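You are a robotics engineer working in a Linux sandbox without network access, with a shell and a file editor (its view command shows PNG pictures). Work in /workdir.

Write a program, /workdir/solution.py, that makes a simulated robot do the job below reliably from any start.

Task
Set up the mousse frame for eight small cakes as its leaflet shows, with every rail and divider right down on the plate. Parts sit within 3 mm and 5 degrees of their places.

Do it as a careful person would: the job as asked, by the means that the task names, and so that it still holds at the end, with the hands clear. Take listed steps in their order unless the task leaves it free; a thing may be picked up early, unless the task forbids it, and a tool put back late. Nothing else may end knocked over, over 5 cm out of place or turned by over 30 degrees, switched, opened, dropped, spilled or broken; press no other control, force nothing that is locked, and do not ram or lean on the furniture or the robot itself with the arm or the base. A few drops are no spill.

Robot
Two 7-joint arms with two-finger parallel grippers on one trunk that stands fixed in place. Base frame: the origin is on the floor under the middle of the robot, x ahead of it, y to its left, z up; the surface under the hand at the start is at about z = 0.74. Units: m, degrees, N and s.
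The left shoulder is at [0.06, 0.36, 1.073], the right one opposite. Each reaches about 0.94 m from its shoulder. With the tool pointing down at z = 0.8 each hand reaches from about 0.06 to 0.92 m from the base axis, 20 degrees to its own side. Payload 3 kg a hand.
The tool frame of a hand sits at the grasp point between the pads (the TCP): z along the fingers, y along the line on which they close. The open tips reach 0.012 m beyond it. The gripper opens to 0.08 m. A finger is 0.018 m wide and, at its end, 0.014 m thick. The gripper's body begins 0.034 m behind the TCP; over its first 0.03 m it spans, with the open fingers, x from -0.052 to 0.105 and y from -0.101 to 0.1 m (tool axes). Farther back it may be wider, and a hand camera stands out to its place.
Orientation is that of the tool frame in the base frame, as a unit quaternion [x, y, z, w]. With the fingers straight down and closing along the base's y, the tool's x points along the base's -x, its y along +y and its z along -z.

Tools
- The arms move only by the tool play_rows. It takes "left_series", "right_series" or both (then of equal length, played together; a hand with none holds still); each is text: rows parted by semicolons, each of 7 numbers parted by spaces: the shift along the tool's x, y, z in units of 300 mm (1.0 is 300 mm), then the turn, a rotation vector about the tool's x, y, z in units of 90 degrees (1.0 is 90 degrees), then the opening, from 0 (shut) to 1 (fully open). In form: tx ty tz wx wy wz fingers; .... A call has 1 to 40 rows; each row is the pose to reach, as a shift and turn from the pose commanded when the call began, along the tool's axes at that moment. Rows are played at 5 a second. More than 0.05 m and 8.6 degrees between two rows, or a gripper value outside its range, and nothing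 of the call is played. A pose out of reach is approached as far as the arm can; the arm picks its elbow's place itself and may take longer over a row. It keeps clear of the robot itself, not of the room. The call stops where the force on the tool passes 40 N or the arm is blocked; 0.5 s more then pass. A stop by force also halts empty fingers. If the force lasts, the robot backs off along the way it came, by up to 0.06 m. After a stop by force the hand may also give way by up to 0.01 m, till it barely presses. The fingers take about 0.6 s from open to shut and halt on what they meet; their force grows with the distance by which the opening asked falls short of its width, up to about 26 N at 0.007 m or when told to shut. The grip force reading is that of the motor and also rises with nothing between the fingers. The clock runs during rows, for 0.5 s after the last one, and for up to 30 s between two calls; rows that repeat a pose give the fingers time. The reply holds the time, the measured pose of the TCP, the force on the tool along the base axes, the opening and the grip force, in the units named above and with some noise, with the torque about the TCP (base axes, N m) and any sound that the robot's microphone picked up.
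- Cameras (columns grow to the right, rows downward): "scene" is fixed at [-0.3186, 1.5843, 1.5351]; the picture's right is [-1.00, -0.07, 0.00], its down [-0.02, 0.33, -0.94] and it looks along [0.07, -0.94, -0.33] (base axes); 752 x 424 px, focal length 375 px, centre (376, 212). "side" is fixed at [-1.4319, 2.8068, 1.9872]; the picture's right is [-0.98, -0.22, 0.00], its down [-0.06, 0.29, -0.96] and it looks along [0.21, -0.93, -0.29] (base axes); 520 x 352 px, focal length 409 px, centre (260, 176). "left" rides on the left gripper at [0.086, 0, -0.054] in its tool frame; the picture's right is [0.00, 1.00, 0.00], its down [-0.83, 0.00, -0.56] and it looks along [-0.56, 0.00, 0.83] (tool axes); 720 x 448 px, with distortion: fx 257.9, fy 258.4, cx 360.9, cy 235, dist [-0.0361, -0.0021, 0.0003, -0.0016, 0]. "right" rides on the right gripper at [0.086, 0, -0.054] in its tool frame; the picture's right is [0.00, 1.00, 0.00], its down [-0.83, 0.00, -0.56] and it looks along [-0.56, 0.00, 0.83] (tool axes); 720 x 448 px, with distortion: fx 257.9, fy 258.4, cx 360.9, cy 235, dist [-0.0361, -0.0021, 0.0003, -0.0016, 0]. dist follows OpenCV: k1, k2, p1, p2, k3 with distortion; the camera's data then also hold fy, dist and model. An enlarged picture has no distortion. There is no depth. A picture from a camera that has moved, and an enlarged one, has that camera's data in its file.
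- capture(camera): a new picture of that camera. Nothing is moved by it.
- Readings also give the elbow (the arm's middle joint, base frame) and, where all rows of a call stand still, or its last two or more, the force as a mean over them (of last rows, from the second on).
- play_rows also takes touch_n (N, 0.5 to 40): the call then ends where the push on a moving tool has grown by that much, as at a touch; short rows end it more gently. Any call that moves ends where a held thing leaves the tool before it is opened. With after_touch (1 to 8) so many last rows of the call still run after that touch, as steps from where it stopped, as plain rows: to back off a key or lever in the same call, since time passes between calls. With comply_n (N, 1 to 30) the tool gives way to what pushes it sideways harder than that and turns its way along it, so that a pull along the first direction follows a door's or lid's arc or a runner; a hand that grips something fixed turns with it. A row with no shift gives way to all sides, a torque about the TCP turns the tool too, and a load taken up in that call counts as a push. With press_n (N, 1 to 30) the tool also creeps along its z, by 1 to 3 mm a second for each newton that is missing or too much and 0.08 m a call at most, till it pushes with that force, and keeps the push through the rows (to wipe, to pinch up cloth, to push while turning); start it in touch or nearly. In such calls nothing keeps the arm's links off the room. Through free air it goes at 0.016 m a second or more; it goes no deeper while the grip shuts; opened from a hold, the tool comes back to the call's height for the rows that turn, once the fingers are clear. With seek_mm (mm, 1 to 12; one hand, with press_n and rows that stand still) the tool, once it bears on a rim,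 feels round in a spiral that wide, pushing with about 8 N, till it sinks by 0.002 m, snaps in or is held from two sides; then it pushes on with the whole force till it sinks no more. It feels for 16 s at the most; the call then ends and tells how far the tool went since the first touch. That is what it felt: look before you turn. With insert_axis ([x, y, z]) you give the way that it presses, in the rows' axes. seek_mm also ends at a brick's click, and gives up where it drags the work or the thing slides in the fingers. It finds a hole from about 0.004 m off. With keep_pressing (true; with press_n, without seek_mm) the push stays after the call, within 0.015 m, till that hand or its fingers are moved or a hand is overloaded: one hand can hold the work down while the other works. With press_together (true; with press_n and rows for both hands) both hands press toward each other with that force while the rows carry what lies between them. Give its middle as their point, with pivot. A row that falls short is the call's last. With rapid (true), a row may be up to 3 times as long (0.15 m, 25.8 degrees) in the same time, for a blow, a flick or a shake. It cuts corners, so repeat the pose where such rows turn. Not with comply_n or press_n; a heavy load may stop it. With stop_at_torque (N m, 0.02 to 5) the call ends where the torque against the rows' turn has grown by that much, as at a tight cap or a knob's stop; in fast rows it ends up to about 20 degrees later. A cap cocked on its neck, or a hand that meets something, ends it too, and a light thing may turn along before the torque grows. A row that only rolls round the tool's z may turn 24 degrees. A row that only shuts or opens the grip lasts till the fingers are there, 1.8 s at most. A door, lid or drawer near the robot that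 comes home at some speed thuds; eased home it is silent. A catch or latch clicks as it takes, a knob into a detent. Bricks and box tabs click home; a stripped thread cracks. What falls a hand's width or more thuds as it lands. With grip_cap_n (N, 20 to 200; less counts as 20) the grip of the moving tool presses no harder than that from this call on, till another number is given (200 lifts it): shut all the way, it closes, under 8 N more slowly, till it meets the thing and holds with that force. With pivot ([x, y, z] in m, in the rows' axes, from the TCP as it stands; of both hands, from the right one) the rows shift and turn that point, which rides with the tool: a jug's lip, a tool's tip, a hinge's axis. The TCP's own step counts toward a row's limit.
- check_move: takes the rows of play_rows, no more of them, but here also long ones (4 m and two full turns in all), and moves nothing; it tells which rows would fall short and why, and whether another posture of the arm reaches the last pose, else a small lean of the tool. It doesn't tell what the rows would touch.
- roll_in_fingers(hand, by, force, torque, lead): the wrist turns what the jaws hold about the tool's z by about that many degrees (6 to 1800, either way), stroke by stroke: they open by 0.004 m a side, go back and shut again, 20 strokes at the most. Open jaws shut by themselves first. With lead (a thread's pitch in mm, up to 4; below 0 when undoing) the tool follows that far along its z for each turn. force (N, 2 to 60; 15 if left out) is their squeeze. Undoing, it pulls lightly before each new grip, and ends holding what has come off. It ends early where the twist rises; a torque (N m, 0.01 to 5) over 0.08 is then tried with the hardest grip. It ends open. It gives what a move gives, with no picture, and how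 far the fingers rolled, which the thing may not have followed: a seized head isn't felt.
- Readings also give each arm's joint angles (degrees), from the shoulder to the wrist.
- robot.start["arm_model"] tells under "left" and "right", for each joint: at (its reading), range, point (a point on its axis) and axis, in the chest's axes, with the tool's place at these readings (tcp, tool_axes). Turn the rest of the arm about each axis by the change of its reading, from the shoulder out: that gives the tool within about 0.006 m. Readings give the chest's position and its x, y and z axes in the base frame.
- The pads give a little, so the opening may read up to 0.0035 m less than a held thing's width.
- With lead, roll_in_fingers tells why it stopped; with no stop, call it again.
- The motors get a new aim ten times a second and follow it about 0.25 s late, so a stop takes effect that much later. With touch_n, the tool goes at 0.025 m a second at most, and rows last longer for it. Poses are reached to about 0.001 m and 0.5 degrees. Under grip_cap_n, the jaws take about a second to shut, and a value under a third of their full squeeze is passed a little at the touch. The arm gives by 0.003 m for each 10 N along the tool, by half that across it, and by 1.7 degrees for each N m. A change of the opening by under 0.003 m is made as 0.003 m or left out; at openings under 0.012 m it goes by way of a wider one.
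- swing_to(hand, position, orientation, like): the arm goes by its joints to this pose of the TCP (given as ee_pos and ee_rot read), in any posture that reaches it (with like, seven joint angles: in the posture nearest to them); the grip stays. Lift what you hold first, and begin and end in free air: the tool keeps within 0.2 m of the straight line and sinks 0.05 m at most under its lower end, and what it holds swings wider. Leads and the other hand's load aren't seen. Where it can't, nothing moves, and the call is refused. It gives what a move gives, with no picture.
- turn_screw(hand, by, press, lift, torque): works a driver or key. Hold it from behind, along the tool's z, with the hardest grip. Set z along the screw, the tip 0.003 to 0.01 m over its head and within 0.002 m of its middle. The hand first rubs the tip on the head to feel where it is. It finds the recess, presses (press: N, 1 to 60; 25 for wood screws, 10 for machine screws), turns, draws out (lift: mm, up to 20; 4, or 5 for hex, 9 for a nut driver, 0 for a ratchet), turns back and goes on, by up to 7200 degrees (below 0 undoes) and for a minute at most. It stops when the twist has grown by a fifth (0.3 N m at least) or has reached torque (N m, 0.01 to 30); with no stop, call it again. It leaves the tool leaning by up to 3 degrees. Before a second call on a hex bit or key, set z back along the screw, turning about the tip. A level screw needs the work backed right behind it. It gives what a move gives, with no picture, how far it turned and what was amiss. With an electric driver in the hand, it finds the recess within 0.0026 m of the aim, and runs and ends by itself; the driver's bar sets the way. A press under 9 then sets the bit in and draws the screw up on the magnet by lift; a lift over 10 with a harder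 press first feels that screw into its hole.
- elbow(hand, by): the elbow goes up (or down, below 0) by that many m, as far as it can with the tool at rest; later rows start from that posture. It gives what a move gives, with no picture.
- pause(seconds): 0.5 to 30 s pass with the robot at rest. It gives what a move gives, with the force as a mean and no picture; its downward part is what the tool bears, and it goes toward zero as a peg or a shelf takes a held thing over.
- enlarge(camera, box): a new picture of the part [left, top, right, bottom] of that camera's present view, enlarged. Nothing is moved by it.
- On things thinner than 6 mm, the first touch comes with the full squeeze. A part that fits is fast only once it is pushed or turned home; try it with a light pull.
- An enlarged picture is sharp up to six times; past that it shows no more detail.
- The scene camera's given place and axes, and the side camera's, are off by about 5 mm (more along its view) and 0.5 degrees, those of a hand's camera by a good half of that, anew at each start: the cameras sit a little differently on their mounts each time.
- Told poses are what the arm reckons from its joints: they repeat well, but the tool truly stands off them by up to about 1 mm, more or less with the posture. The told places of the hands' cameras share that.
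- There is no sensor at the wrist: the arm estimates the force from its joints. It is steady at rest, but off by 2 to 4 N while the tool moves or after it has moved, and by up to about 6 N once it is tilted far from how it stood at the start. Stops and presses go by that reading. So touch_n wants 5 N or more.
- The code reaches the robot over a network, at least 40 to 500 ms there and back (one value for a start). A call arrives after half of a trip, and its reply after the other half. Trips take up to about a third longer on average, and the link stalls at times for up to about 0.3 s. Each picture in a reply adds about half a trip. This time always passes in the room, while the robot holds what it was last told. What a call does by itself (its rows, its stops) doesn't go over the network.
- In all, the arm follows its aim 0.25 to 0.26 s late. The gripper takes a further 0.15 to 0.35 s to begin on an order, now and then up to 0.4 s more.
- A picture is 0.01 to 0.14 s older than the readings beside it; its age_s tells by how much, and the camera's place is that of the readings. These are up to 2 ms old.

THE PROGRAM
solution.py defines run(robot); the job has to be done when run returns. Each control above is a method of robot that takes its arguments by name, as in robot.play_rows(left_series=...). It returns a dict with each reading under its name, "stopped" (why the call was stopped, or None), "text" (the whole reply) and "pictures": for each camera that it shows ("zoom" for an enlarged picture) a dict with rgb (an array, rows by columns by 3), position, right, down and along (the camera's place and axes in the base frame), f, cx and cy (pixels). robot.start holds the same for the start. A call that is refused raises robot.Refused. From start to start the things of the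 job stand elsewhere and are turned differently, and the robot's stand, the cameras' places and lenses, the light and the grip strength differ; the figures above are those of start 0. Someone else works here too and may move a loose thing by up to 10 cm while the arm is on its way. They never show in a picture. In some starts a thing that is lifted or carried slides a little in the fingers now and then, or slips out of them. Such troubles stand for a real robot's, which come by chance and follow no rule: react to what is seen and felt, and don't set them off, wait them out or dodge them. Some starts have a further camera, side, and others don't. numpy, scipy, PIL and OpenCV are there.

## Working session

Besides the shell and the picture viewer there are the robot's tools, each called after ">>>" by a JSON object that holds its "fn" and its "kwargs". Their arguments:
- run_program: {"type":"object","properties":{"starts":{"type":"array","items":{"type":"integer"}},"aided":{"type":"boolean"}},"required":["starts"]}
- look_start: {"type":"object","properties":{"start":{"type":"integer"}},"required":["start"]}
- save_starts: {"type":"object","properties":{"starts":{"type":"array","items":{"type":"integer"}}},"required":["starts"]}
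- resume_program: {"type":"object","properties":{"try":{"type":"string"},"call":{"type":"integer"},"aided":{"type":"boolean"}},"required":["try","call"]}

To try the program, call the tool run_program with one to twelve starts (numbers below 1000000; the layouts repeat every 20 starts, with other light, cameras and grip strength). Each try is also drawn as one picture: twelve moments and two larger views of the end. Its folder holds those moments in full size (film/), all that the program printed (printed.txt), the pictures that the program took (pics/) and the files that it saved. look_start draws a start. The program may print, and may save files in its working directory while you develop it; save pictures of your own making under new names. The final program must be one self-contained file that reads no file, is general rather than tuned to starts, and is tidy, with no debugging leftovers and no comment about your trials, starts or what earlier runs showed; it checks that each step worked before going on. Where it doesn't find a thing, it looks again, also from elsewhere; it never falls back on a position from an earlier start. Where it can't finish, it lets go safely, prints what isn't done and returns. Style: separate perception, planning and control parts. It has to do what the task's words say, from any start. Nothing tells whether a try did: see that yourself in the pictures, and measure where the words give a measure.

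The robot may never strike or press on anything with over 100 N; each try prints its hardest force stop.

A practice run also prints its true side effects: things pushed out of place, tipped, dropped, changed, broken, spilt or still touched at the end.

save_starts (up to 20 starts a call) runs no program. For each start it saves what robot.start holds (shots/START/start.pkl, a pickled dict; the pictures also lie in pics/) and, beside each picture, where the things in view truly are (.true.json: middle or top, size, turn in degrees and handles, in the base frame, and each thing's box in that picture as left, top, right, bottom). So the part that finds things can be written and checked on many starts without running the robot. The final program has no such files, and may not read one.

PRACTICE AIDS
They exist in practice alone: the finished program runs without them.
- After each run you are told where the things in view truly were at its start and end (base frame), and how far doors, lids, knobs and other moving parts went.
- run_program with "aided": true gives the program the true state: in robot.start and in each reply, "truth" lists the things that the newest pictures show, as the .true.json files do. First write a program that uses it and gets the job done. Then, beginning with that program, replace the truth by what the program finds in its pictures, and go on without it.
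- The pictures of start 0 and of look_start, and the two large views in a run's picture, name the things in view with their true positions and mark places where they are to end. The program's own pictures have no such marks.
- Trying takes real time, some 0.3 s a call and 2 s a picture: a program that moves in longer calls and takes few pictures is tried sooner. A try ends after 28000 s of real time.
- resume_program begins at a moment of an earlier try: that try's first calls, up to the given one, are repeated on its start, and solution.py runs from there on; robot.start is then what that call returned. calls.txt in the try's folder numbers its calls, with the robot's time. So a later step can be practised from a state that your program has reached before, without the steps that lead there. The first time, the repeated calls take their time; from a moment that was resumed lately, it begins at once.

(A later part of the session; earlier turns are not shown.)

```bash
cd /workdir/dev; cat src/4_scene.py src/5_planning.py
```

```text
# ----------------------------------------------------------------------------
# Perception: what stands where
# ----------------------------------------------------------------------------

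SURE = 0.45
FRAME_TOP = 49 * MM


class Thing:
    """A shape whose pose rides on its holder: a rack, the plate, an arm or nothing."""

    def __init__(self, shape, pose, holder=None, kind=None):
        self.shape, self.holder, self.local, self.kind = shape, holder, pose, kind
        self.lost = False

    @property
    def pose(self):
        return self.local if self.holder is None else self.holder.pose @ self.local

    @property
    def boxes(self):
        return self.pose @ self.shape.boxes

    def put(self, holder, pose):
        self.holder, self.lost = holder, False
        self.local = pose if holder is None else inv(holder.pose) @ pose

    def lose(self):
        """Notes that the thing is loose, and only known to be somewhere near its pose."""
        self.holder, self.local, self.lost = None, self.pose, True


class Scene:
    """The things of the job, kept up to date from views."""

    def __init__(self):
        self.table = 0.74
        self.plate = Thing(PLATE, None)
        self.racks = {kind: Thing(kind.rack, None) for kind in (RAIL, DIVIDER)}
        self.parts = [Thing(kind.shape, pose, rack, kind)
                      for kind, rack in self.racks.items() for pose in kind.in_rack]
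        self.leaflets = []

    def held_by(self, holder):
        return [part for part in self.parts if part.holder is holder]

    def stands(self):
        return [stand for stand in (self.plate, *self.racks.values()) if stand.pose is not None]

    def things(self):
        """All things whose place is known."""
        parts = [part for part in self.parts
                 if not part.lost and (part.holder is None or part.holder.pose is not None)]
        return self.stands() + parts + self.leaflets

    def work_area(self):
        """The corners of the area that is surely table, since known things stand round it."""
        low, high = extent(np.concatenate([stand.boxes for stand in self.stands()]))
        far = max([high[0], *(leaflet.pose[0, 3] for leaflet in self.leaflets)])
        return low[:2], np.array([far, high[1]])

    def boxes(self, but=()):
        """The boxes of all things; the first one is the table."""
        slab = shift(z=self.table) @ box((-500, 1500), (-1000, 1000), (-50, 0))
        return np.concatenate([[slab]] + [thing.boxes for thing in self.things()
                                          if thing not in but])

    def find_stand(self, stand, views, tilt=0.15, least=120):
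        """The pose of the plate or a rack, with the parts in it, or None if it isn't seen."""
        parts = self.held_by(stand)
        shape = copy.copy(stand.shape)
        for part in parts:
            if stand is not self.plate:
                part.local = min(part.kind.in_rack, key=lambda slot: norm((slot - part.local)[:, 3]))
            shape.add_shape(part.shape, part.local)
        boxes = self.boxes(but=[stand, *parts])
        for pose in find_on_table(views, shape, self.table, boxes, stand.pose)[:1]:
            pose = refine(views, shape, levelled(pose), spread_of(3, 3, 2, tilt, tilt, 1), boxes)
            mean, count = support(views, shape, pose, boxes)
            unmoved = stand.pose is not None and alike(pose, stand.pose)
            needed = (SURE + 0.05 if stand is self.plate else SURE - 0.04) - 0.08 * unmoved
            if mean > needed and count > least:
                return pose
        return None

    def update_stand(self, stand, views):
        pose = self.find_stand(stand, views)
        if pose is not None:
            stand.put(None, pose)
        return pose is not None

    def update_plate(self, views):
        """Takes the plate's pose from the first view that shows it and ties the others to that."""
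        for i, view in enumerate(views):
            if self.update_stand(self.plate, [view]):
                self.table = self.plate.pose[2, 3]
                for later in views[i + 1:]:
                    self.tie(later)
                return True
        return False

    def tie(self, view):
        """Shifts a view by the arm's small error, so that it agrees on the plate."""
        pose = self.find_stand(self.plate, [view])
        if pose is not None and alike(pose, self.plate.pose, 8 * MM):
            view.anchor = self.plate.pose @ inv(pose) @ view.anchor

    def take_stock(self, views):
        """Brings up to date whatever a falling part may have pushed."""
        for stand in self.stands():
            pose = self.find_stand(stand, views, least=400)
            if pose is not None and alike(pose, stand.pose, 0.12, 40 * DEG):
                stand.put(None, pose)
                for part in self.held_by(stand) if stand is not self.plate else ():
                    self.update_part(part, views, spread_of(1, 1, 0.3, 3, 0.2, 0.3))

    def update_leaflets(self, views):
        for view in views:
            for pose in find_on_table([view], LEAFLET, self.table, self.boxes()):
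                mean, count = support([view], LEAFLET, pose, self.boxes())
                if (mean > SURE + 0.05 and count > 70 and pose[:2, 0] @ pose[:2, 3] > 0
                        and clearance(pose @ LEAFLET.boxes, self.boxes()[1:]) > 0):
                    self.leaflets.append(Thing(LEAFLET, pose))

    def accept(self, part, views, pose, spread):
        """Refines a part's pose and takes it over if the views bear it out."""
        boxes = self.boxes(but=[part])
        pose = refine(views, part.shape, pose, spread, boxes)
        mean, count = support(views, part.shape, pose, boxes)
        if mean > SURE - 0.03 and count > 40:
            part.put(part.holder, pose)
            return True
        return False

    def update_part(self, part, views, spread):
        """Looks for a part close to where it is thought to be."""
        _, pose = climb(views, part.shape, part.pose, spread, self.boxes(but=[part]))
        return self.accept(part, views, pose, spread / 2)

    def is_there(self, part, views):
        boxes = self.boxes(but=[part])
        _, pose = climb(views, part.shape, part.pose, spread_of(1.5, 1.5, 1, 1, 0.3, 0.6), boxes)
        mean, count = support(views, part.shape, pose, boxes)
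        return count < 40 or mean > CHANCE and alike(pose, part.pose, 5 * MM)

    def update_held(self, part, views):
        """Measures how a part sits in the fingers, where it may have slid or swung."""
        pose = find_in_plane(views, part.kind, part.holder.pose, part.pose, range(-9, 10, 3),
                             range(-6, 34, 3), range(-48, 49, 3), self.boxes(but=[part]))
        return self.accept(part, views, pose, spread_of(2, 1, 2, 0.3, 2, 0.3))

    def update_set(self, part, views, seat):
        """Measures a part that was let down at its seat, where it may have stuck high."""
        pose = find_in_plane(views, part.kind, seat, seat, range(-6, 7, 3), range(0, 31, 3),
                             range(-14, 15, 2), self.boxes(but=[part]))
        return self.accept(part, views, pose, spread_of(2, 1, 2, 2, 2, 0.5))

    def update_loose(self, part, views, centre, radius):
        """Searches round a place for a part that got away, and rests it on what is under it."""
        boxes = self.boxes(but=[part, *self.leaflets])
        known = [(thing.shape, thing.pose) for thing in self.things() if thing is not part]
        rest = [view.without(known, boxes) for view in views]
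        pose = find_loose(rest, part.kind, self.table, centre, radius, boxes)
        if pose is None:
            return False
        mean, count = support(rest, part.shape, pose, boxes)
        if (mean - CHANCE) * count < (60 if self.can_rest(part, pose) else 120):
            return False
        part.put(None, shift(z=max(0.0, self.table - lowest(pose @ part.shape.boxes))) @ pose)
        return True

    def can_rest(self, part, pose):
        """Whether a part would stay in a pose: squarely on the table, or against something."""
        boxes = pose @ part.shape.boxes
        square = np.abs(pose[2, 1:3]).max() > np.cos(6 * DEG)
        return (square and lowest(boxes) < self.table + 4 * MM
                or clearance(boxes, self.boxes(but=[part])[1:]) < 6 * MM)


# ----------------------------------------------------------------------------
# Planning
# ----------------------------------------------------------------------------

OPEN = 80 * MM
SLIT = 16 * MM
TIP = 12 * MM
GRIP_DEPTH = 18 * MM
CARRY_GAP = 25 * MM
HANDS_APART = 58 * MM
DOWN = turn(y=np.pi)
SQUARE = 16 * DEG
LETTING_GO = np.concatenate([hand_boxes(4 * MM), hand_boxes(SLIT + 4 * MM)])
ENTRY = {RAIL: 20 * MM, DIVIDER: 40 * MM}
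RACK_ENTRY = 12 * MM

# ends holds the poses in which the hand has room to set the part into its seat.
Grip = collections.namedtuple("Grip", "pose opening by_faces cost ends", defaults=(0, ()))


class Seat:
    """The place of a part on the plate; step counts the leaflet's steps."""

    def __init__(self, step, name, kind, offset):
        self.step, self.name, self.kind = step, name, kind
        self.local = turn(z=0 if kind is RAIL else np.pi / 2) @ shift(0, offset * MM, 29 * MM)


SEATS = [Seat(step, name, kind, offset) for step, (name, kind, offsets) in enumerate([
    ("middle rail", RAIL, [0]), ("outer rail", RAIL, [-52, 52]), ("middle divider", DIVIDER, [0]),
    ("inner divider", DIVIDER, [-48, 48]), ("outer divider", DIVIDER, [-96, 96])])
    for offset in offsets]


def seats_in_order(scene):
    """The leaflet's steps; of a pair, the seat farther from the rack comes first."""
    def distance(seat):
        return norm((scene.plate.pose @ seat.local - scene.racks[seat.kind].pose)[:3, 3])

    return sorted(SEATS, key=lambda seat: (seat.step, -distance(seat)))


def seating(part, seat_pose):
    """How high a part's higher end is over its seat, and whether it is in its slots."""
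    off = inv(seat_pose) @ same_way(part.pose, seat_pose)
    ends = carried(off, np.outer([-1, 1], X) * part.kind.half)
    in_slots = (off[2, 2] > 0.96 and abs(off[0, 3]) < 4 * MM and off[2, 3] < ENTRY[part.kind] - 4 * MM
                and np.abs(ends[:, 1]).max() < 3.5 * MM)
    return ends[:, 2].max(), in_slots


def is_seated(part, seat_pose):
    height, in_slots = seating(part, seat_pose)
    return in_slots and height < 1.8 * MM and alike(part.pose, seat_pose, 2.6 * MM, 4.6 * DEG)


def is_over(part, place):
    return alike(part.pose, shift(z=part.pose[2, 3] - place[2, 3]) @ place, 8 * MM, 4 * DEG)


def is_held_upright(part):
    return part.local[2, 2] < -0.5


def is_held_square(part):
    return np.abs(part.local[1, 1:3]).max() > np.cos(SQUARE)


def is_in_the_way(part, kind, place):
    way_down = [shift(z=height) @ place for height in (0, 0.03, 0.06)]
    return clearance(along_path(way_down, kind.shape.boxes), part.boxes) < 2 * MM


def heading_of(tool, sign):
    """Where a hand's camera faces, counted within the wrist's range on that side."""
    upright = tool @ DOWN
    heading = np.arctan2(upright[1, 0] - upright[0, 1], upright[0, 0] + upright[1, 1])
    middle = -60 * DEG * sign
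    return middle + wrapped(heading - middle)


def strain(tool, sign):
    """How far a pose is from the wrist's easiest heading."""
    return abs(heading_of(tool, sign) + 25 * DEG * sign)


def sweep(start, corners, sign, step, angle=8 * DEG):
    """Poses along straight legs, turning the way round that the wrist allows."""
    poses = []
    for a, b in zip([start, *corners], corners):
        headings = np.array([heading_of(a, sign), heading_of(b, sign)])
        tilt_a, tilt_b = turn(z=-headings[0]) @ a, turn(z=-headings[1]) @ b
        tilting = step_of(inv(tilt_a) @ tilt_b)[3:]
        way = b[:3, 3] - a[:3, 3]
        count = int(max(norm(way) / step, (np.ptp(headings) + norm(tilting)) / angle)) + 1
        for share in np.arange(1, count + 1) / count:
            pose = turn(z=headings @ [1 - share, share]) @ tilt_a @ turn(*tilting * share)
            pose[:3, 3] = a[:3, 3] + way * share
            poses.append(pose)
    return poses


def raised(pose, height):
    return shift(z=max(0.0, height - pose[2, 3])) @ pose


def along_path(poses, boxes):
    return (np.array(poses)[:, None] @ boxes).reshape(-1, 4, 4)


def plan_route(start, goal, sign, boxes, obstacles):
    """The corners of the lowest way to the goal that keeps clear, or None."""
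    needed = min(15 * MM, clearance(along_path([start, goal], boxes), obstacles) - 2 * MM)
    for height in (0, 0.87, 0.92, 0.98, 1.06, 1.14):
        corners = [raised(start, height), raised(goal, height), goal]
        if clearance(along_path(sweep(start, corners, sign, 0.015), boxes), obstacles) >= needed:
            return corners
    return None


def viewpoint(camera, target, heading, elevation, distance):
    """The tool pose that shows a point in the part of the picture free of the fingers."""
    sight = turn(z=heading * DEG) @ turn(y=elevation * DEG)
    camera_lean = np.arctan2(-camera.mount[0, 2], camera.mount[2, 2])
    tool = sight @ turn(y=camera_lean - 98 * DEG) @ DOWN
    tool[:3, 3] = target - distance * sight[:3, 0] - tool[:3, :3] @ camera.mount[:3, 3]
    return tool


def watch_points(camera, sign, seat_pose, plate_pose):
    """Poses from which an idle hand sees the face of a part over its seat."""
    target = plate_pose[:3, 3] + Z * 0.06

    def slant(heading):
        return abs(np.sin(-sign * heading * DEG - yaw_of(seat_pose)))

    headings = sorted(range(30, 106, 15), key=lambda h: abs(h - 75) / 150 - min(slant(h), 0.8))
    return [viewpoint(camera, target, -sign * heading, 33, distance)
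            for distance in (0.42, 0.48) for heading in headings[:4]]


def grip_is_clear(grip, part, obstacles, margin):
    approach = [grip.pose @ shift(z=-back * MM) for back in (0, 15, 30, 50)]
    hand = along_path(approach, hand_boxes(grip.opening))
    return clearance(hand, obstacles) >= margin and clearance(hand, part.boxes) >= MM


def face_grips(part, obstacles):
    """Ways to take a standing or leaning part by its faces, from its middle outwards."""
    pose = part.pose if part.pose[2, 2] > 0 else part.pose @ turn(x=np.pi)
    lean = np.arctan2(pose[2, 1], pose[2, 2])
    if abs(lean) > 58 * DEG:
        return
    shares = sorted(np.arange(-8, 9) / 10, key=abs)
    tilts = {np.clip(lean, -limit * DEG, limit * DEG) for limit in (0, 12, 24, 34)}
    askews = [tilt - lean for tilt in (tilts if abs(lean) > 5 * DEG else [0])
              if abs(tilt - lean) < 32 * DEG]
    for share, depth, askew in itertools.product(shares, (GRIP_DEPTH, 11 * MM, 4 * MM), askews):
        straddled = depth + TIP
        middle = pose @ shift(share * part.kind.half, 0, 20 * MM - straddled / 2) @ turn(x=askew)
        for opening, half_turn in itertools.product((SLIT, 12 * MM), (0, np.pi)):
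            tool = middle @ turn(z=half_turn) @ DOWN @ shift(z=straddled / 2 - TIP)
            cost = 8 * abs(share) + 5 * abs(askew) - (depth + opening) / (7 * MM)
            grip = Grip(tool, opening + straddled * abs(np.tan(askew)), True, cost)
            if grip_is_clear(grip, part, obstacles, 1.5 * MM):
                yield grip


def edge_grips(part, obstacles):
    """Ways to pinch a lying part across its width, leaving room for the other hand."""
    pose = part.pose @ turn(x=-np.sign(part.pose[2, 1]) * np.pi / 2)
    lean = np.arctan2(pose[2, 1], pose[2, 2])
    if abs(lean) > 50 * DEG:
        return
    offsets = [offset * MM for offset in (58, 68, 36, 24, 80, 13, 0)
               if offset * MM < part.kind.half - 8 * MM]
    eases = (0, 0.3, 0.6, 1) if abs(lean) > 8 * DEG else [0]
    askews = [ease * lean for ease in eases if abs(ease * lean) < 36 * DEG]
    for (rank, offset), side, askew, half_turn in itertools.product(
            enumerate(offsets), (-1, 1), askews, (0, np.pi)):
        middle = pose @ shift(x=side * offset) @ turn(x=-askew) @ turn(z=half_turn) @ DOWN
        low_edge = 20 * MM * abs(np.sin(askew))
        for bite, opening in itertools.product((9, 6, 4, 2.5), (50, 45)):
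            tool = middle @ shift(z=(bite - 2) * MM + low_edge - TIP)
            cost = 0.7 * rank + 3 * abs(askew) + 5 * (abs(askew) > SQUARE) - 0.4 * bite
            grip = Grip(tool, opening * MM * np.cos(askew), False, cost)
            if grip_is_clear(grip, part, obstacles, 0.3 * MM):
                yield grip
                break


def with_ends(grips, part, place, obstacles):
    """Those of the grips with which the hand has room to set the part into a place."""
    entered = shift(z=ENTRY[part.kind] - 8 * MM) @ place
    for grip in grips:
        local = centred_in_fingers(inv(grip.pose) @ part.pose, True)
        tools = [entered @ turn(z=half_turn) @ inv(local) for half_turn in (0, np.pi)]
        ends = [tool for tool in tools if clearance(tool @ LETTING_GO, obstacles) > 2 * MM]
        if ends:
            yield grip._replace(ends=ends)


def grip_choices(part, seat, scene):
    """Lists of grips: by the faces with room at the seat, by the faces at all, by the edges."""
    obstacles, place = scene.boxes(but=[part]), scene.plate.pose @ seat.local
    if part.kind is seat.kind and part.pose[2, 2] > 0:
        yield first(40, with_ends(face_grips(part, obstacles), part, place, obstacles))
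    if part.holder is None:
        yield first(40, face_grips(part, obstacles))
        yield list(edge_grips(part, obstacles))


def awkwardness(grip, part, sign):
    """Counts a strained wrist, and a grip from which the hand-over or setting would be hard."""
    backwards = not grip.by_faces and (grip.pose[:3, 1] @ part.pose[:3, 2]) * sign > 0
    twisted = min((strain(end, sign) for end in grip.ends), default=0) > 100 * DEG
    return grip.cost + strain(grip.pose, sign) ** 2 + 6 * backwards + 3 * twisted


def centred_in_fingers(local, by_faces):
    """A part's pose in the tool frame once the pads have shut; a very askew pinch stays so."""
    squeezed = local[:3, 1 if by_faces else 2]
    axis = np.cross(squeezed, Y * np.sign(squeezed[1]))
    askew = np.arcsin(norm(axis))
    squared = turn(*unit(axis) * askew * (by_faces or askew < SQUARE)) @ local
    squared[1, 3] = 0
    return squared


def handover_poses(part, scene):
    """Poses for the hand that holds a part, which turn its top edge to the other hand."""
    sign, near_edge = part.holder.sign, scene.work_area()[0][0]
    lean = np.pi / 2 if part.local[2, 2] > 0.5 else np.pi / 4
    places = [shift(x, y, scene.table + 0.2) @ turn(x=lean * sign)
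              for x in (0.45, 0.52, 0.38, 0.58) if x > near_edge + 0.04 for y in (0, 0.08, -0.08)]
    tools = [place @ turn(z=half_turn) @ inv(part.local)
             for place in places for half_turn in (0, np.pi)]
    return sorted((tool for tool in tools if tool[1, 2] * sign < 0),
                  key=lambda tool: round(strain(tool, sign)))


def taking_grip(part, sign):
    """The grip on a part that the other hand holds, as near its middle as there is room."""
    held_at = inv(part.local)[0, 3]
    offset = np.copysign(max(0.0, HANDS_APART - abs(held_at)), -held_at)
    pose = part.pose @ shift(offset, 0, 20 * MM - GRIP_DEPTH)
    tools = [pose @ turn(z=half_turn) @ DOWN for half_turn in (0, np.pi)]
    return Grip(min(tools, key=lambda tool: strain(tool, sign)), 26 * MM, True)


def pressing_poses(part, seat_pose):
    """Poses that put one shut fingertip on a seated part, towards the end that is now higher."""
    high_end = np.copysign(72 if part.kind is RAIL else 30, same_way(part.pose, seat_pose)[2, 0])
    spot = seat_pose @ shift(high_end * MM, 0, 20 * MM + TIP)
    return [spot @ turn(z=half_turn) @ DOWN @ shift(y=6 * MM) for half_turn in (0, np.pi)]


def drags(part, scene):
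    """Ways to slide a part to where it can be gripped: the fingertips' pose, and the shift.

    Those that nudge another thing a little come last.
    """
    obstacles, fingers = scene.boxes(but=[part]), hand_boxes(0)
    lifted = shift(z=2.5 * MM) @ part.boxes
    at_rest = min(0.0, clearance(lifted, obstacles))
    ridge = 20 * MM * np.sign(part.pose[2, 2]) * (abs(part.pose[2, 2]) > 0.7)
    spots = [levelled(part.pose @ shift(share * part.kind.half, 0, ridge))
             for share in (0, -0.3, 0.3, -0.6, 0.6)]
    touches = [spot @ turn(z=angle * DEG) @ DOWN for spot in spots for angle in (90, -90, 0, 180)]
    touches = [shift(z=rise_to_clear(tool @ fingers, part.boxes, 0)) @ tool for tool in touches]
    for nudge, distance, angle in itertools.product(
            (0.5 * MM, 8 * MM), (0.03, 0.055, 0.08), (90, -90, 45, -45, 135, -135, 0, 180)):
        way = turn(z=yaw_of(part.pose) + angle * DEG)[:3, 0] * distance
        path = np.array([shift(*way * share) for share in np.linspace(0, 1, 9)])
        if (clearance(along_path(path, lifted), obstacles) > at_rest - nudge
                and can_be_gripped(come_to_rest(part, path[-1] @ part.pose, scene), obstacles)):
            yield from ((touch, way) for touch in touches
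                        if clearance(along_path(path @ touch, fingers), obstacles) > 1.5 * MM)


def come_to_rest(part, pose, scene):
    """The part as it would be after sliding to a pose: flat on the table if there is room."""
    flat = shift(z=scene.table + 2 * MM - pose[2, 3]) @ levelled(pose) @ turn(x=np.pi / 2)
    has_room = clearance(flat @ part.shape.boxes, scene.boxes(but=[part])[1:]) > 0
    return Thing(part.shape, flat if has_room else pose, kind=part.kind)


def can_be_gripped(part, obstacles):
    return any(itertools.chain(edge_grips(part, obstacles), face_grips(part, obstacles)))


def rise_to_clear(boxes, obstacles, margin):
    """How far some boxes have to rise to keep a margin from the obstacles."""
    for height in np.arange(0, 60, 0.5) * MM:
        if clearance(shift(z=height) @ boxes, obstacles, 5 * MM) > margin:
            break
    return height


def release_height(tool, obstacles):
    """How far over a pose the fingers have to stay to open without touching anything."""
    return rise_to_clear(tool @ LETTING_GO, obstacles, 1.5 * MM)


def has_room(tool, obstacles, entry):
    """Whether a hand can let go of a part after it has gone some way into its slots."""
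    return release_height(tool, obstacles) <= entry - 6 * MM


def free_slots(scene, part):
    rack = scene.racks[part.kind]
    others = scene.boxes(but=[part, rack])[1:]
    return [rack.pose @ slot for slot in part.kind.in_rack
            if clearance(rack.pose @ slot @ part.shape.boxes, others) > 20 * MM]


def table_places(scene, part):
    """Poses of the hand, fingers down, in which its part touches a free spot of the table."""
    others, (low, high) = scene.boxes(but=[part])[1:], scene.work_area()
    boxes = np.concatenate([hand_boxes(part.holder.gap + 20 * MM), part.local @ part.shape.boxes])
    height = scene.table - lowest(DOWN @ boxes)
    spots = sorted(itertools.product(*map(np.arange, low + [0.04, 0], high, (0.02, 0.02))),
                   key=lambda spot: norm(spot - scene.plate.pose[:2, 3]))
    for room, spot, yaw in itertools.product((25 * MM, 10 * MM), spots, (0, 30, -30, 90, -90)):
        tool = shift(*spot, height) @ turn(z=yaw * DEG) @ DOWN @ shift(x=-part.local[0, 3])
        if clearance(tool @ boxes, others) > room:
            yield tool
```

```bash
cd /workdir/dev; cat src/6_control.py src/7_lookout.py
```

```text
# ----------------------------------------------------------------------------
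# Control: one arm, and both arms among the things
# ----------------------------------------------------------------------------

GRIP_FORCE = 20
FULL_GRIP = 200
TOUCH_FORCE = 8
PRESS_FORCE = 14
EMPTY_GAP = 1.5 * MM


class Setback(Exception):
    """A step didn't work; the job takes stock and tries again."""


class Unfinished(Exception):
    """The job can't go on."""


class Arm:
    """One arm with its gripper and camera. pose is as measured, aim as commanded."""

    def __init__(self, robot, side):
        self.robot, self.side = robot, side
        self.sign = 1 if side == "left" else -1
        self._read(robot.start)
        self.aim, self.opening, self.easy_joints = self.pose, OPEN, self.joints
        self.camera = Camera(robot.start["pictures"][side], self.pose)

    def _read(self, reply):
        self.pose = shift(*reply[self.side + "_ee_pos"])
        self.pose[:3, :3] = Rotation.from_quat(reply[self.side + "_ee_rot"]).as_matrix()
        self.gap = reply[self.side + "_finger_gap"]
        self.joints = list(reply[self.side + "_joint angles"])

    def _series(self, poses):
        rows = [[*step_of(inv(self.aim) @ pose) / np.repeat([0.3, 90 * DEG], 3),
                 self.opening / OPEN] for pose in poses]
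        text = "; ".join(" ".join(f"{value:.5f}" for value in row) for row in rows)
        return {self.side + "_series": text}

    @property
    def boxes(self):
        return self.pose @ hand_boxes(self.gap)

    @property
    def twist(self):
        """How far the upper arm or the forearm is rolled towards the ends of the joints."""
        return max(abs(self.joints[2]), abs(self.joints[4]) - 60) * DEG

    def swing(self, goal):
        """Goes to a pose by the joints, ending in an easy posture, if there is a way."""
        with contextlib.suppress(self.robot.Refused):
            self._read(self.robot.swing_to(
                hand=self.side, position=goal[:3, 3].tolist(), like=self.easy_joints,
                orientation=Rotation.from_matrix(goal[:3, :3]).as_quat().tolist()))
            self.aim = self.pose

    def shortfall(self, *corners):
        """Why the arm can't follow a way; empty if it can."""
        poses = sweep(self.aim, corners, self.sign, 0.15, 25 * DEG)
        return self.robot.check_move(**self._series(poses))["text"].partition("fall short")[2]

    def play(self, poses, **options):
        """Runs through the poses. Gives the reason if the arm was stopped."""
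        for done in range(0, len(poses), 20):
            rows = poses[done:done + 20]
            reply = self.robot.play_rows(**self._series(rows), **options)
            self._read(reply)
            miss = step_of(inv(rows[-1]) @ self.pose)
            if reply["stopped"] or (np.abs(miss) > spread_of(4, 4, 4, 2, 2, 2)).any():
                self.aim = self.pose
                return reply["stopped"] or "it fell short"
            # The reckoned aim is drawn towards the readings only after moves in free air.
            self.aim = rows[-1] @ pose_of(0.3 * miss * (len(rows) > 1 and not options))
        return None

    def move(self, *corners, step=0.04, **options):
        return self.play(sweep(self.aim, corners, self.sign, step), **options)

    def feel(self, goal, force=TOUCH_FORCE):
        """Creeps towards a pose until it touches something."""
        self.move(goal, step=1.5 * MM, touch_n=force)

    def set_fingers(self, opening, **options):
        self.opening = opening
        self.play([self.aim], **options)

    def picture(self, around=None):
        """A picture, enlarged round some points if they are given."""
        if around is None:
            picture = self.robot.capture(camera=self.side)["pictures"][self.side]
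            self.pose = camera_pose(picture) @ inv(self.camera.mount)
            return picture
        lens = self.robot.start["pictures"][self.side]
        height, width = lens["rgb"].shape[:2]
        seen = carried(inv(self.pose @ self.camera.mount), around)
        pixels = seen[:, :2] / seen[:, 2:] * lens["f"] + [lens["cx"], lens["cy"]]
        corners = np.clip([pixels.min(0) - 8, pixels.max(0) + 8], 0, [width, height])
        reply = self.robot.enlarge(camera=self.side, box=[int(v) for v in corners.ravel()])
        return reply["pictures"]["zoom"]


class Hands:
    """The motions of the job, each checked by what the arms and fingers feel."""

    def __init__(self, robot, scene):
        self.scene = scene
        self.left, self.right = Arm(robot, "left"), Arm(robot, "right")

    def other(self, arm):
        return self.right if arm is self.left else self.left

    def arms_for(self, part):
        """Both arms, first the one on the part's side of the plate."""
        beside = part.pose[1, 3] - np.clip(self.scene.plate.pose[1, 3], -0.1, 0.1)
        on_left = beside > 0 if abs(beside) > 0.1 else part.kind is RAIL
        return (self.left, self.right) if on_left else (self.right, self.left)

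    def held_part(self):
        return next((part for part in self.scene.parts if isinstance(part.holder, Arm)), None)

    def outline(self, arm, opening):
        """The boxes of a hand and of what it holds, in its tool frame."""
        held = [part.local @ part.shape.boxes for part in self.scene.held_by(arm)]
        return np.concatenate([hand_boxes(max(arm.gap, opening)), *held])

    def obstacles(self, arm):
        return self.scene.boxes(but=self.scene.held_by(arm))

    def check_grip(self, arm, stopped=None):
        for part in self.scene.held_by(arm):
            if arm.gap < EMPTY_GAP or "left the tool" in (stopped or ""):
                part.lose()
                raise Setback(f"the {part.kind.name} slipped out of the fingers")

    def move(self, arm, *corners, step=0.025):
        """A move through free air, on which nothing may be met or lost."""
        stopped = arm.move(*corners, step=step)
        self.check_grip(arm, stopped)
        if stopped:
            raise Setback(f"the {arm.side} arm was stopped on its way")

    def travel(self, arm, goal, opening=0.0, room=-np.inf):
        """Goes to a pose that has some room round it, by a clear way. Tells whether it could."""
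        boxes, obstacles = self.outline(arm, opening), self.obstacles(arm)
        if clearance(goal @ boxes, obstacles) < room:
            return False
        if arm.twist > 40 * DEG:
            self.park(arm)
        corners = plan_route(arm.aim, goal, arm.sign, boxes, obstacles)
        if corners is None:
            return False
        other, shortfall = self.other(arm), arm.shortfall(*corners)
        path = along_path(sweep(arm.aim, corners, arm.sign, 0.03), boxes)
        crowded = "other arm" in shortfall if shortfall else clearance(path, other.boxes) < 0.03
        if crowded and not self.scene.held_by(other):
            self.park(other)
            shortfall = shortfall and arm.shortfall(*corners)
        if shortfall or clearance(path, other.boxes) < 0.01:
            return False
        arm.opening = opening
        self.move(arm, *corners, step=0.03 if self.scene.held_by(arm) else 0.045)
        return True

    def park(self, arm):
        goal = shift(0.45, 0.4 * arm.sign, self.scene.table + 0.32) @ DOWN
        stopped = None
        if not alike(arm.aim, goal):
            stopped = arm.move(raised(arm.aim, goal[2, 3] - 0.08), goal, step=0.045)
        if (stopped or arm.twist > 15 * DEG) and arm.pose[2, 3] > goal[2, 3] - 0.16:
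            arm.swing(goal)
        self.check_grip(arm, stopped)

    def withdraw(self, arm):
        self.move(arm, raised(arm.aim, self.scene.table + 0.14))

    def close_on(self, arm, part, grip):
        """From just over a grip: goes down, shuts the fingers and lifts the part."""
        arm.opening = grip.opening
        self.move(arm, grip.pose @ shift(z=-0.034))
        if grip.by_faces:
            arm.move(grip.pose, step=0.01, touch_n=TOUCH_FORCE)
        elif not arm.move(grip.pose @ shift(z=-6 * MM), step=0.01, touch_n=TOUCH_FORCE):
            arm.feel(grip.pose @ shift(z=6 * MM))
        if (inv(arm.pose) @ grip.pose)[2, 3] < (6 * MM if grip.by_faces else 2.5 * MM):
            arm.set_fingers(0, grip_cap_n=GRIP_FORCE if grip.by_faces else FULL_GRIP)
        least, most = (EMPTY_GAP, 7 * MM) if grip.by_faces else (30 * MM, 42 * MM)
        if not least < arm.gap < most:
            arm.set_fingers(grip.opening)
            arm.move(arm.aim @ shift(z=-0.06))
            part.lose()
            raise Setback(f"the fingers missed the {part.kind.name}")
        part.put(arm, part.pose)
        part.local = centred_in_fingers(part.local, grip.by_faces)
        lift = self.scene.table + FRAME_TOP + CARRY_GAP - lowest(part.boxes)
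        self.move(arm, shift(z=max(lift, 0.03)) @ arm.aim, step=0.02)

    def take_over(self, taker, part, grip):
        """Grips a part that the other hand holds; that hand then lets go and leaves."""
        giver = part.holder
        taker.opening = grip.opening
        self.move(taker, grip.pose @ shift(z=-0.04))
        if not taker.move(grip.pose, step=0.01, touch_n=TOUCH_FORCE):
            taker.set_fingers(0, grip_cap_n=GRIP_FORCE)
        if not EMPTY_GAP < taker.gap < 7 * MM:
            taker.set_fingers(grip.opening)
            taker.move(grip.pose @ shift(z=-0.1))
            self.move(giver, giver.aim)
            raise Setback(f"the fingers missed the {part.kind.name}")
        part.put(taker, part.pose)
        part.local = centred_in_fingers(part.local, True)
        giver.set_fingers(giver.gap + 20 * MM)
        giver.move(giver.aim @ shift(z=-0.1))
        self.park(giver)

    def carry(self, part, place, entry):
        """Brings a held part over a place, turned so that the hand has room to set it down.

        entry is the height over its place at which the part meets the slots.
        """
        arm, obstacles = part.holder, self.obstacles(part.holder)
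        lift = shift(z=self.scene.table + FRAME_TOP + CARRY_GAP + 20 * MM - place[2, 3])
        tools = [place @ turn(z=half_turn) @ inv(part.local) for half_turn in (0, np.pi)]
        tools.sort(key=lambda tool: strain(tool, arm.sign) + 300 * release_height(tool, obstacles))
        return any(has_room(tool, obstacles, entry) and self.travel(arm, lift @ tool, room=2 * MM)
                   for tool in tools)

    def let_down(self, part, place, entry):
        """Lowers a part as far as the fingers can follow, and lets go if it went in."""
        arm = part.holder
        goal = same_way(place, part.pose) @ inv(part.local)
        if not has_room(goal, self.obstacles(arm), entry):
            return False
        release = release_height(goal, self.obstacles(arm))
        start = shift(z=entry + 4 * MM) @ goal
        self.move(arm, start, step=0.015)
        stopped = arm.move(shift(z=release + 0.5 * MM) @ goal, step=0.006, touch_n=TOUCH_FORCE)
        self.check_grip(arm, stopped)
        if arm.pose[2, 3] > goal[2, 3] + entry - 4 * MM:
            self.move(arm, shift(z=0.025) @ start, step=0.02)
            return False
        self.let_go(part, place)
        return True

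    def let_go(self, part, place):
        """Opens in two stages, so that the fingers still guide a part that slides home."""
        arm = part.holder
        arm.set_fingers(6.5 * MM if arm.gap < 7 * MM else arm.gap + 3 * MM)
        arm.set_fingers(arm.opening + 13 * MM)
        part.put(None, place)
        self.withdraw(arm)

    def press(self, part, seat_pose):
        """Pushes the higher end of a part down with a fingertip. Gives the arm that did."""
        height = seating(part, seat_pose)[0]
        for arm in self.arms_for(part):
            for tool in sorted(pressing_poses(part, seat_pose), key=lambda t: strain(t, arm.sign)):
                if self.travel(arm, shift(z=height + 0.03) @ tool, room=2 * MM):
                    self.move(arm, shift(z=height + 6 * MM) @ tool)
                    arm.feel(shift(z=-4 * MM) @ tool, PRESS_FORCE)
                    self.withdraw(arm)
                    return arm
        raise Setback(f"the {part.kind.name} can't be reached to press it down")

    def drag(self, part):
        """Slides a hemmed-in part to more room under the fingertips. Tells whether it could."""
        for touch, way in first(16, drags(part, self.scene)):
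            for arm in self.arms_for(part):
                if strain(touch, arm.sign) < 100 * DEG and self.travel(arm, shift(z=0.05) @ touch):
                    self.move(arm, shift(z=8 * MM) @ touch)
                    arm.feel(touch)
                    shares = np.linspace(-0.3, 1, 20).clip(0, 1)
                    arm.play([shift(*way * share) @ arm.aim for share in shares],
                             press_n=TOUCH_FORCE)
                    part.lose()
                    arm.move(raised(arm.aim, self.scene.table + 0.14))
                    arm.aim = arm.pose
                    return True
        return False

    def put_back(self, part):
        """Stands a held part in a free slot of its rack. Tells whether it could."""
        for slot in free_slots(self.scene, part):
            if self.carry(part, slot, RACK_ENTRY) and self.let_down(part, slot, RACK_ENTRY):
                part.put(self.scene.racks[part.kind], slot)
                return True
        return False

    def put_on_table(self, part):
        """Lowers a held part, as it hangs, until it touches a free spot, and lets go."""
        arm = part.holder
        for tool in first(12, table_places(self.scene, part)):
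            if self.travel(arm, shift(z=0.08) @ tool):
                self.move(arm, shift(z=0.015) @ tool)
                arm.feel(shift(z=-6 * MM) @ tool)
                self.let_go(part, part.pose)
                return True
        return False


# ----------------------------------------------------------------------------
# Looking about with the hands' cameras
# ----------------------------------------------------------------------------

class Lookout:
    """Takes the cameras to where they see what is wanted, and updates the scene."""

    def __init__(self, hands, scene):
        self.hands, self.scene = hands, scene

    def look(self, arm, around=None):
        picture = arm.picture(around)
        return View(picture, arm.camera, [*self.hands.left.boxes, *self.hands.right.boxes])

    def go_to_one_of(self, arm, poses):
        return any(self.hands.travel(arm, pose, OPEN, room=0.025) for pose in poses)

    def views_of(self, arm, target, stations):
        """A view from each station: aim to the side, heading, elevation and distance."""
        for aside, heading, elevation, distance in stations:
            poses = [viewpoint(arm.camera, target + Y * aside, heading * share, elevation - lower,
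                               distance + farther)
                     for share, lower, farther in ((1, 0, 0), (0.7, 10, 0.02), (0.4, 20, 0.06))]
            if self.go_to_one_of(arm, poses):
                yield self.look(arm)

    def views_round(self, arm, target, distance, heading=0):
        """Views of a place from both sides and from above; the last comes first."""
        heading -= 12 * arm.sign
        stations = [(0, heading + 48, 58, distance), (0, heading - 48, 58, distance),
                    (0, heading, 82, distance)]
        return list(self.views_of(arm, target, stations))[::-1]

    def overviews(self, arm):
        """Views over the table, beginning on the arm's own side."""
        for x, y in ((0.5, 0.2), (0.42, 0.0), (0.64, 0.16), (0.42, 0.36), (0.6, -0.1)):
            target = np.array([x, y * arm.sign, self.scene.table])
            yield from self.views_of(arm, target, [(0, 0, 86, 0.39)])

    def seek(self, arm, stand):
        """Looks over the table, with any empty hand, until the plate or a rack is found."""
        for seeker in (arm, self.hands.other(arm)):
            for view in () if self.scene.held_by(seeker) else self.overviews(seeker):
                if self.scene.update_stand(stand, [view]):
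                    return
        raise Unfinished(f"the {'plate' if stand is self.scene.plate else 'rack'} can't be found")

    def calibrate(self, arm, views):
        """Views the plate from several sides to learn how the camera sits on the hand."""
        scene, sign = self.scene, arm.sign
        stations = [(0.1 * sign, 0, 84, 0.24), (0, -70 * sign, 62, 0.21),
                    (-0.1 * sign, 0, 84, 0.24), (0, 45 * sign, 62, 0.21), (0, 0, 48, 0.21)]
        for _ in range(3):
            views = [*views, *self.views_of(arm, scene.plate.pose[:3, 3], stations)]
            sightings = [(view, scene.find_stand(scene.plate, [view], tilt=1)) for view in views]
            sightings = [sighting for sighting in sightings if sighting[1] is not None]
            if len(sightings) >= 4:
                pose, disagreement = calibrate(*zip(*sightings))
                if disagreement < 5:
                    scene.plate.put(None, pose)
                    scene.table = pose[2, 3]
                    return
                arm.camera.correction = np.eye(4)
            self.seek(arm, scene.plate)
            views = []
        raise Unfinished(f"the {arm.side} camera's views of the plate don't agree")

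    def survey(self):
        """Finds the plate, the racks and the leaflets, and calibrates both cameras."""
        scene, left, right = self.scene, self.hands.left, self.hands.right
        views = {arm: first(1, self.overviews(arm)) for arm in (left, right)}
        if not any(scene.update_stand(scene.plate, seen) for seen in views.values()):
            self.seek(left, scene.plate)
        scene.update_leaflets(views[left] + views[right])
        for arm, kind in ((right, DIVIDER), (left, RAIL)):
            if not scene.update_stand(scene.racks[kind], views[arm]):
                self.seek(arm, scene.racks[kind])
        for arm, kind in ((right, DIVIDER), (left, RAIL)):
            self.calibrate(arm, views[arm])
            scene.update_stand(scene.racks[kind], views[arm])

    def views_of_seat(self, arm, seat):
        """The working hand's view and an enlarged one from the side, tied by the plate."""
        scene, watcher = self.scene, self.hands.other(arm)
        for _ in range(3):
            plate = scene.plate.pose
            poses = watch_points(watcher.camera, watcher.sign, plate @ seat.local, plate)
            there = any(norm(pose[:3, 3] - watcher.pose[:3, 3]) < 0.015 for pose in poses)
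            if not (there or self.go_to_one_of(watcher, poses)):
                raise Setback("there is no free place to watch from")
            own = self.look(arm)
            if not scene.update_plate([own]):
                break
            if alike(scene.plate.pose, plate, 0.02):
                space = list(itertools.product((-0.135, 0.135), (-0.08, 0.08), (0, 0.12)))
                side = self.look(watcher, carried(scene.plate.pose, np.array(space)))
                scene.tie(side)
                return [own, side]
        if not scene.update_plate([self.look(watcher)]):
            self.seek(watcher, scene.plate)
        raise Setback("the plate was not where it had been")

    def confirm(self, arm, part):
        """From just over a part, makes sure that it is still there."""
        scene, rack, before = self.scene, part.holder, part.pose
        views = [self.look(arm)]
        if rack is None:
            if not scene.is_there(part, views):
                part.lose()
                raise Setback(f"the {part.kind.name} was not where it had been")
            return
        if not scene.update_stand(rack, views):
            self.seek(arm, rack)
        elif alike(part.pose, before, 12 * MM):
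            scene.update_part(part, views, spread_of(2, 1, 0.3, 1, 0.1, 0.4))
            return
        raise Setback("the rack was not where it had been")

    def find_again(self, part):
        """Looks from three sides for a loose part, farther and farther afield."""
        centre = np.append(part.pose[:2, 3], self.scene.table + 0.02)
        rounds = [(0, 0, 0.22, 0), (0, 0, 0.3, 15), (0, 0.12, 0.3, 0), (0, -0.12, 0.3, 15),
                  (-0.1, 0, 0.24, -15), (0.1, 0, 0.24, -15)]
        for count, (x, y, distance, heading) in enumerate(rounds):
            arm = self.hands.arms_for(part)[count >= 4]
            views = self.views_round(arm, centre + [x, y, 0], distance, heading)
            if len(views) >= 2:
                self.scene.take_stock(views)
                if self.scene.update_loose(part, views, centre + [x, y, 0], distance):
                    return
        raise Unfinished(f"a {part.kind.name} that got away can't be found")
```

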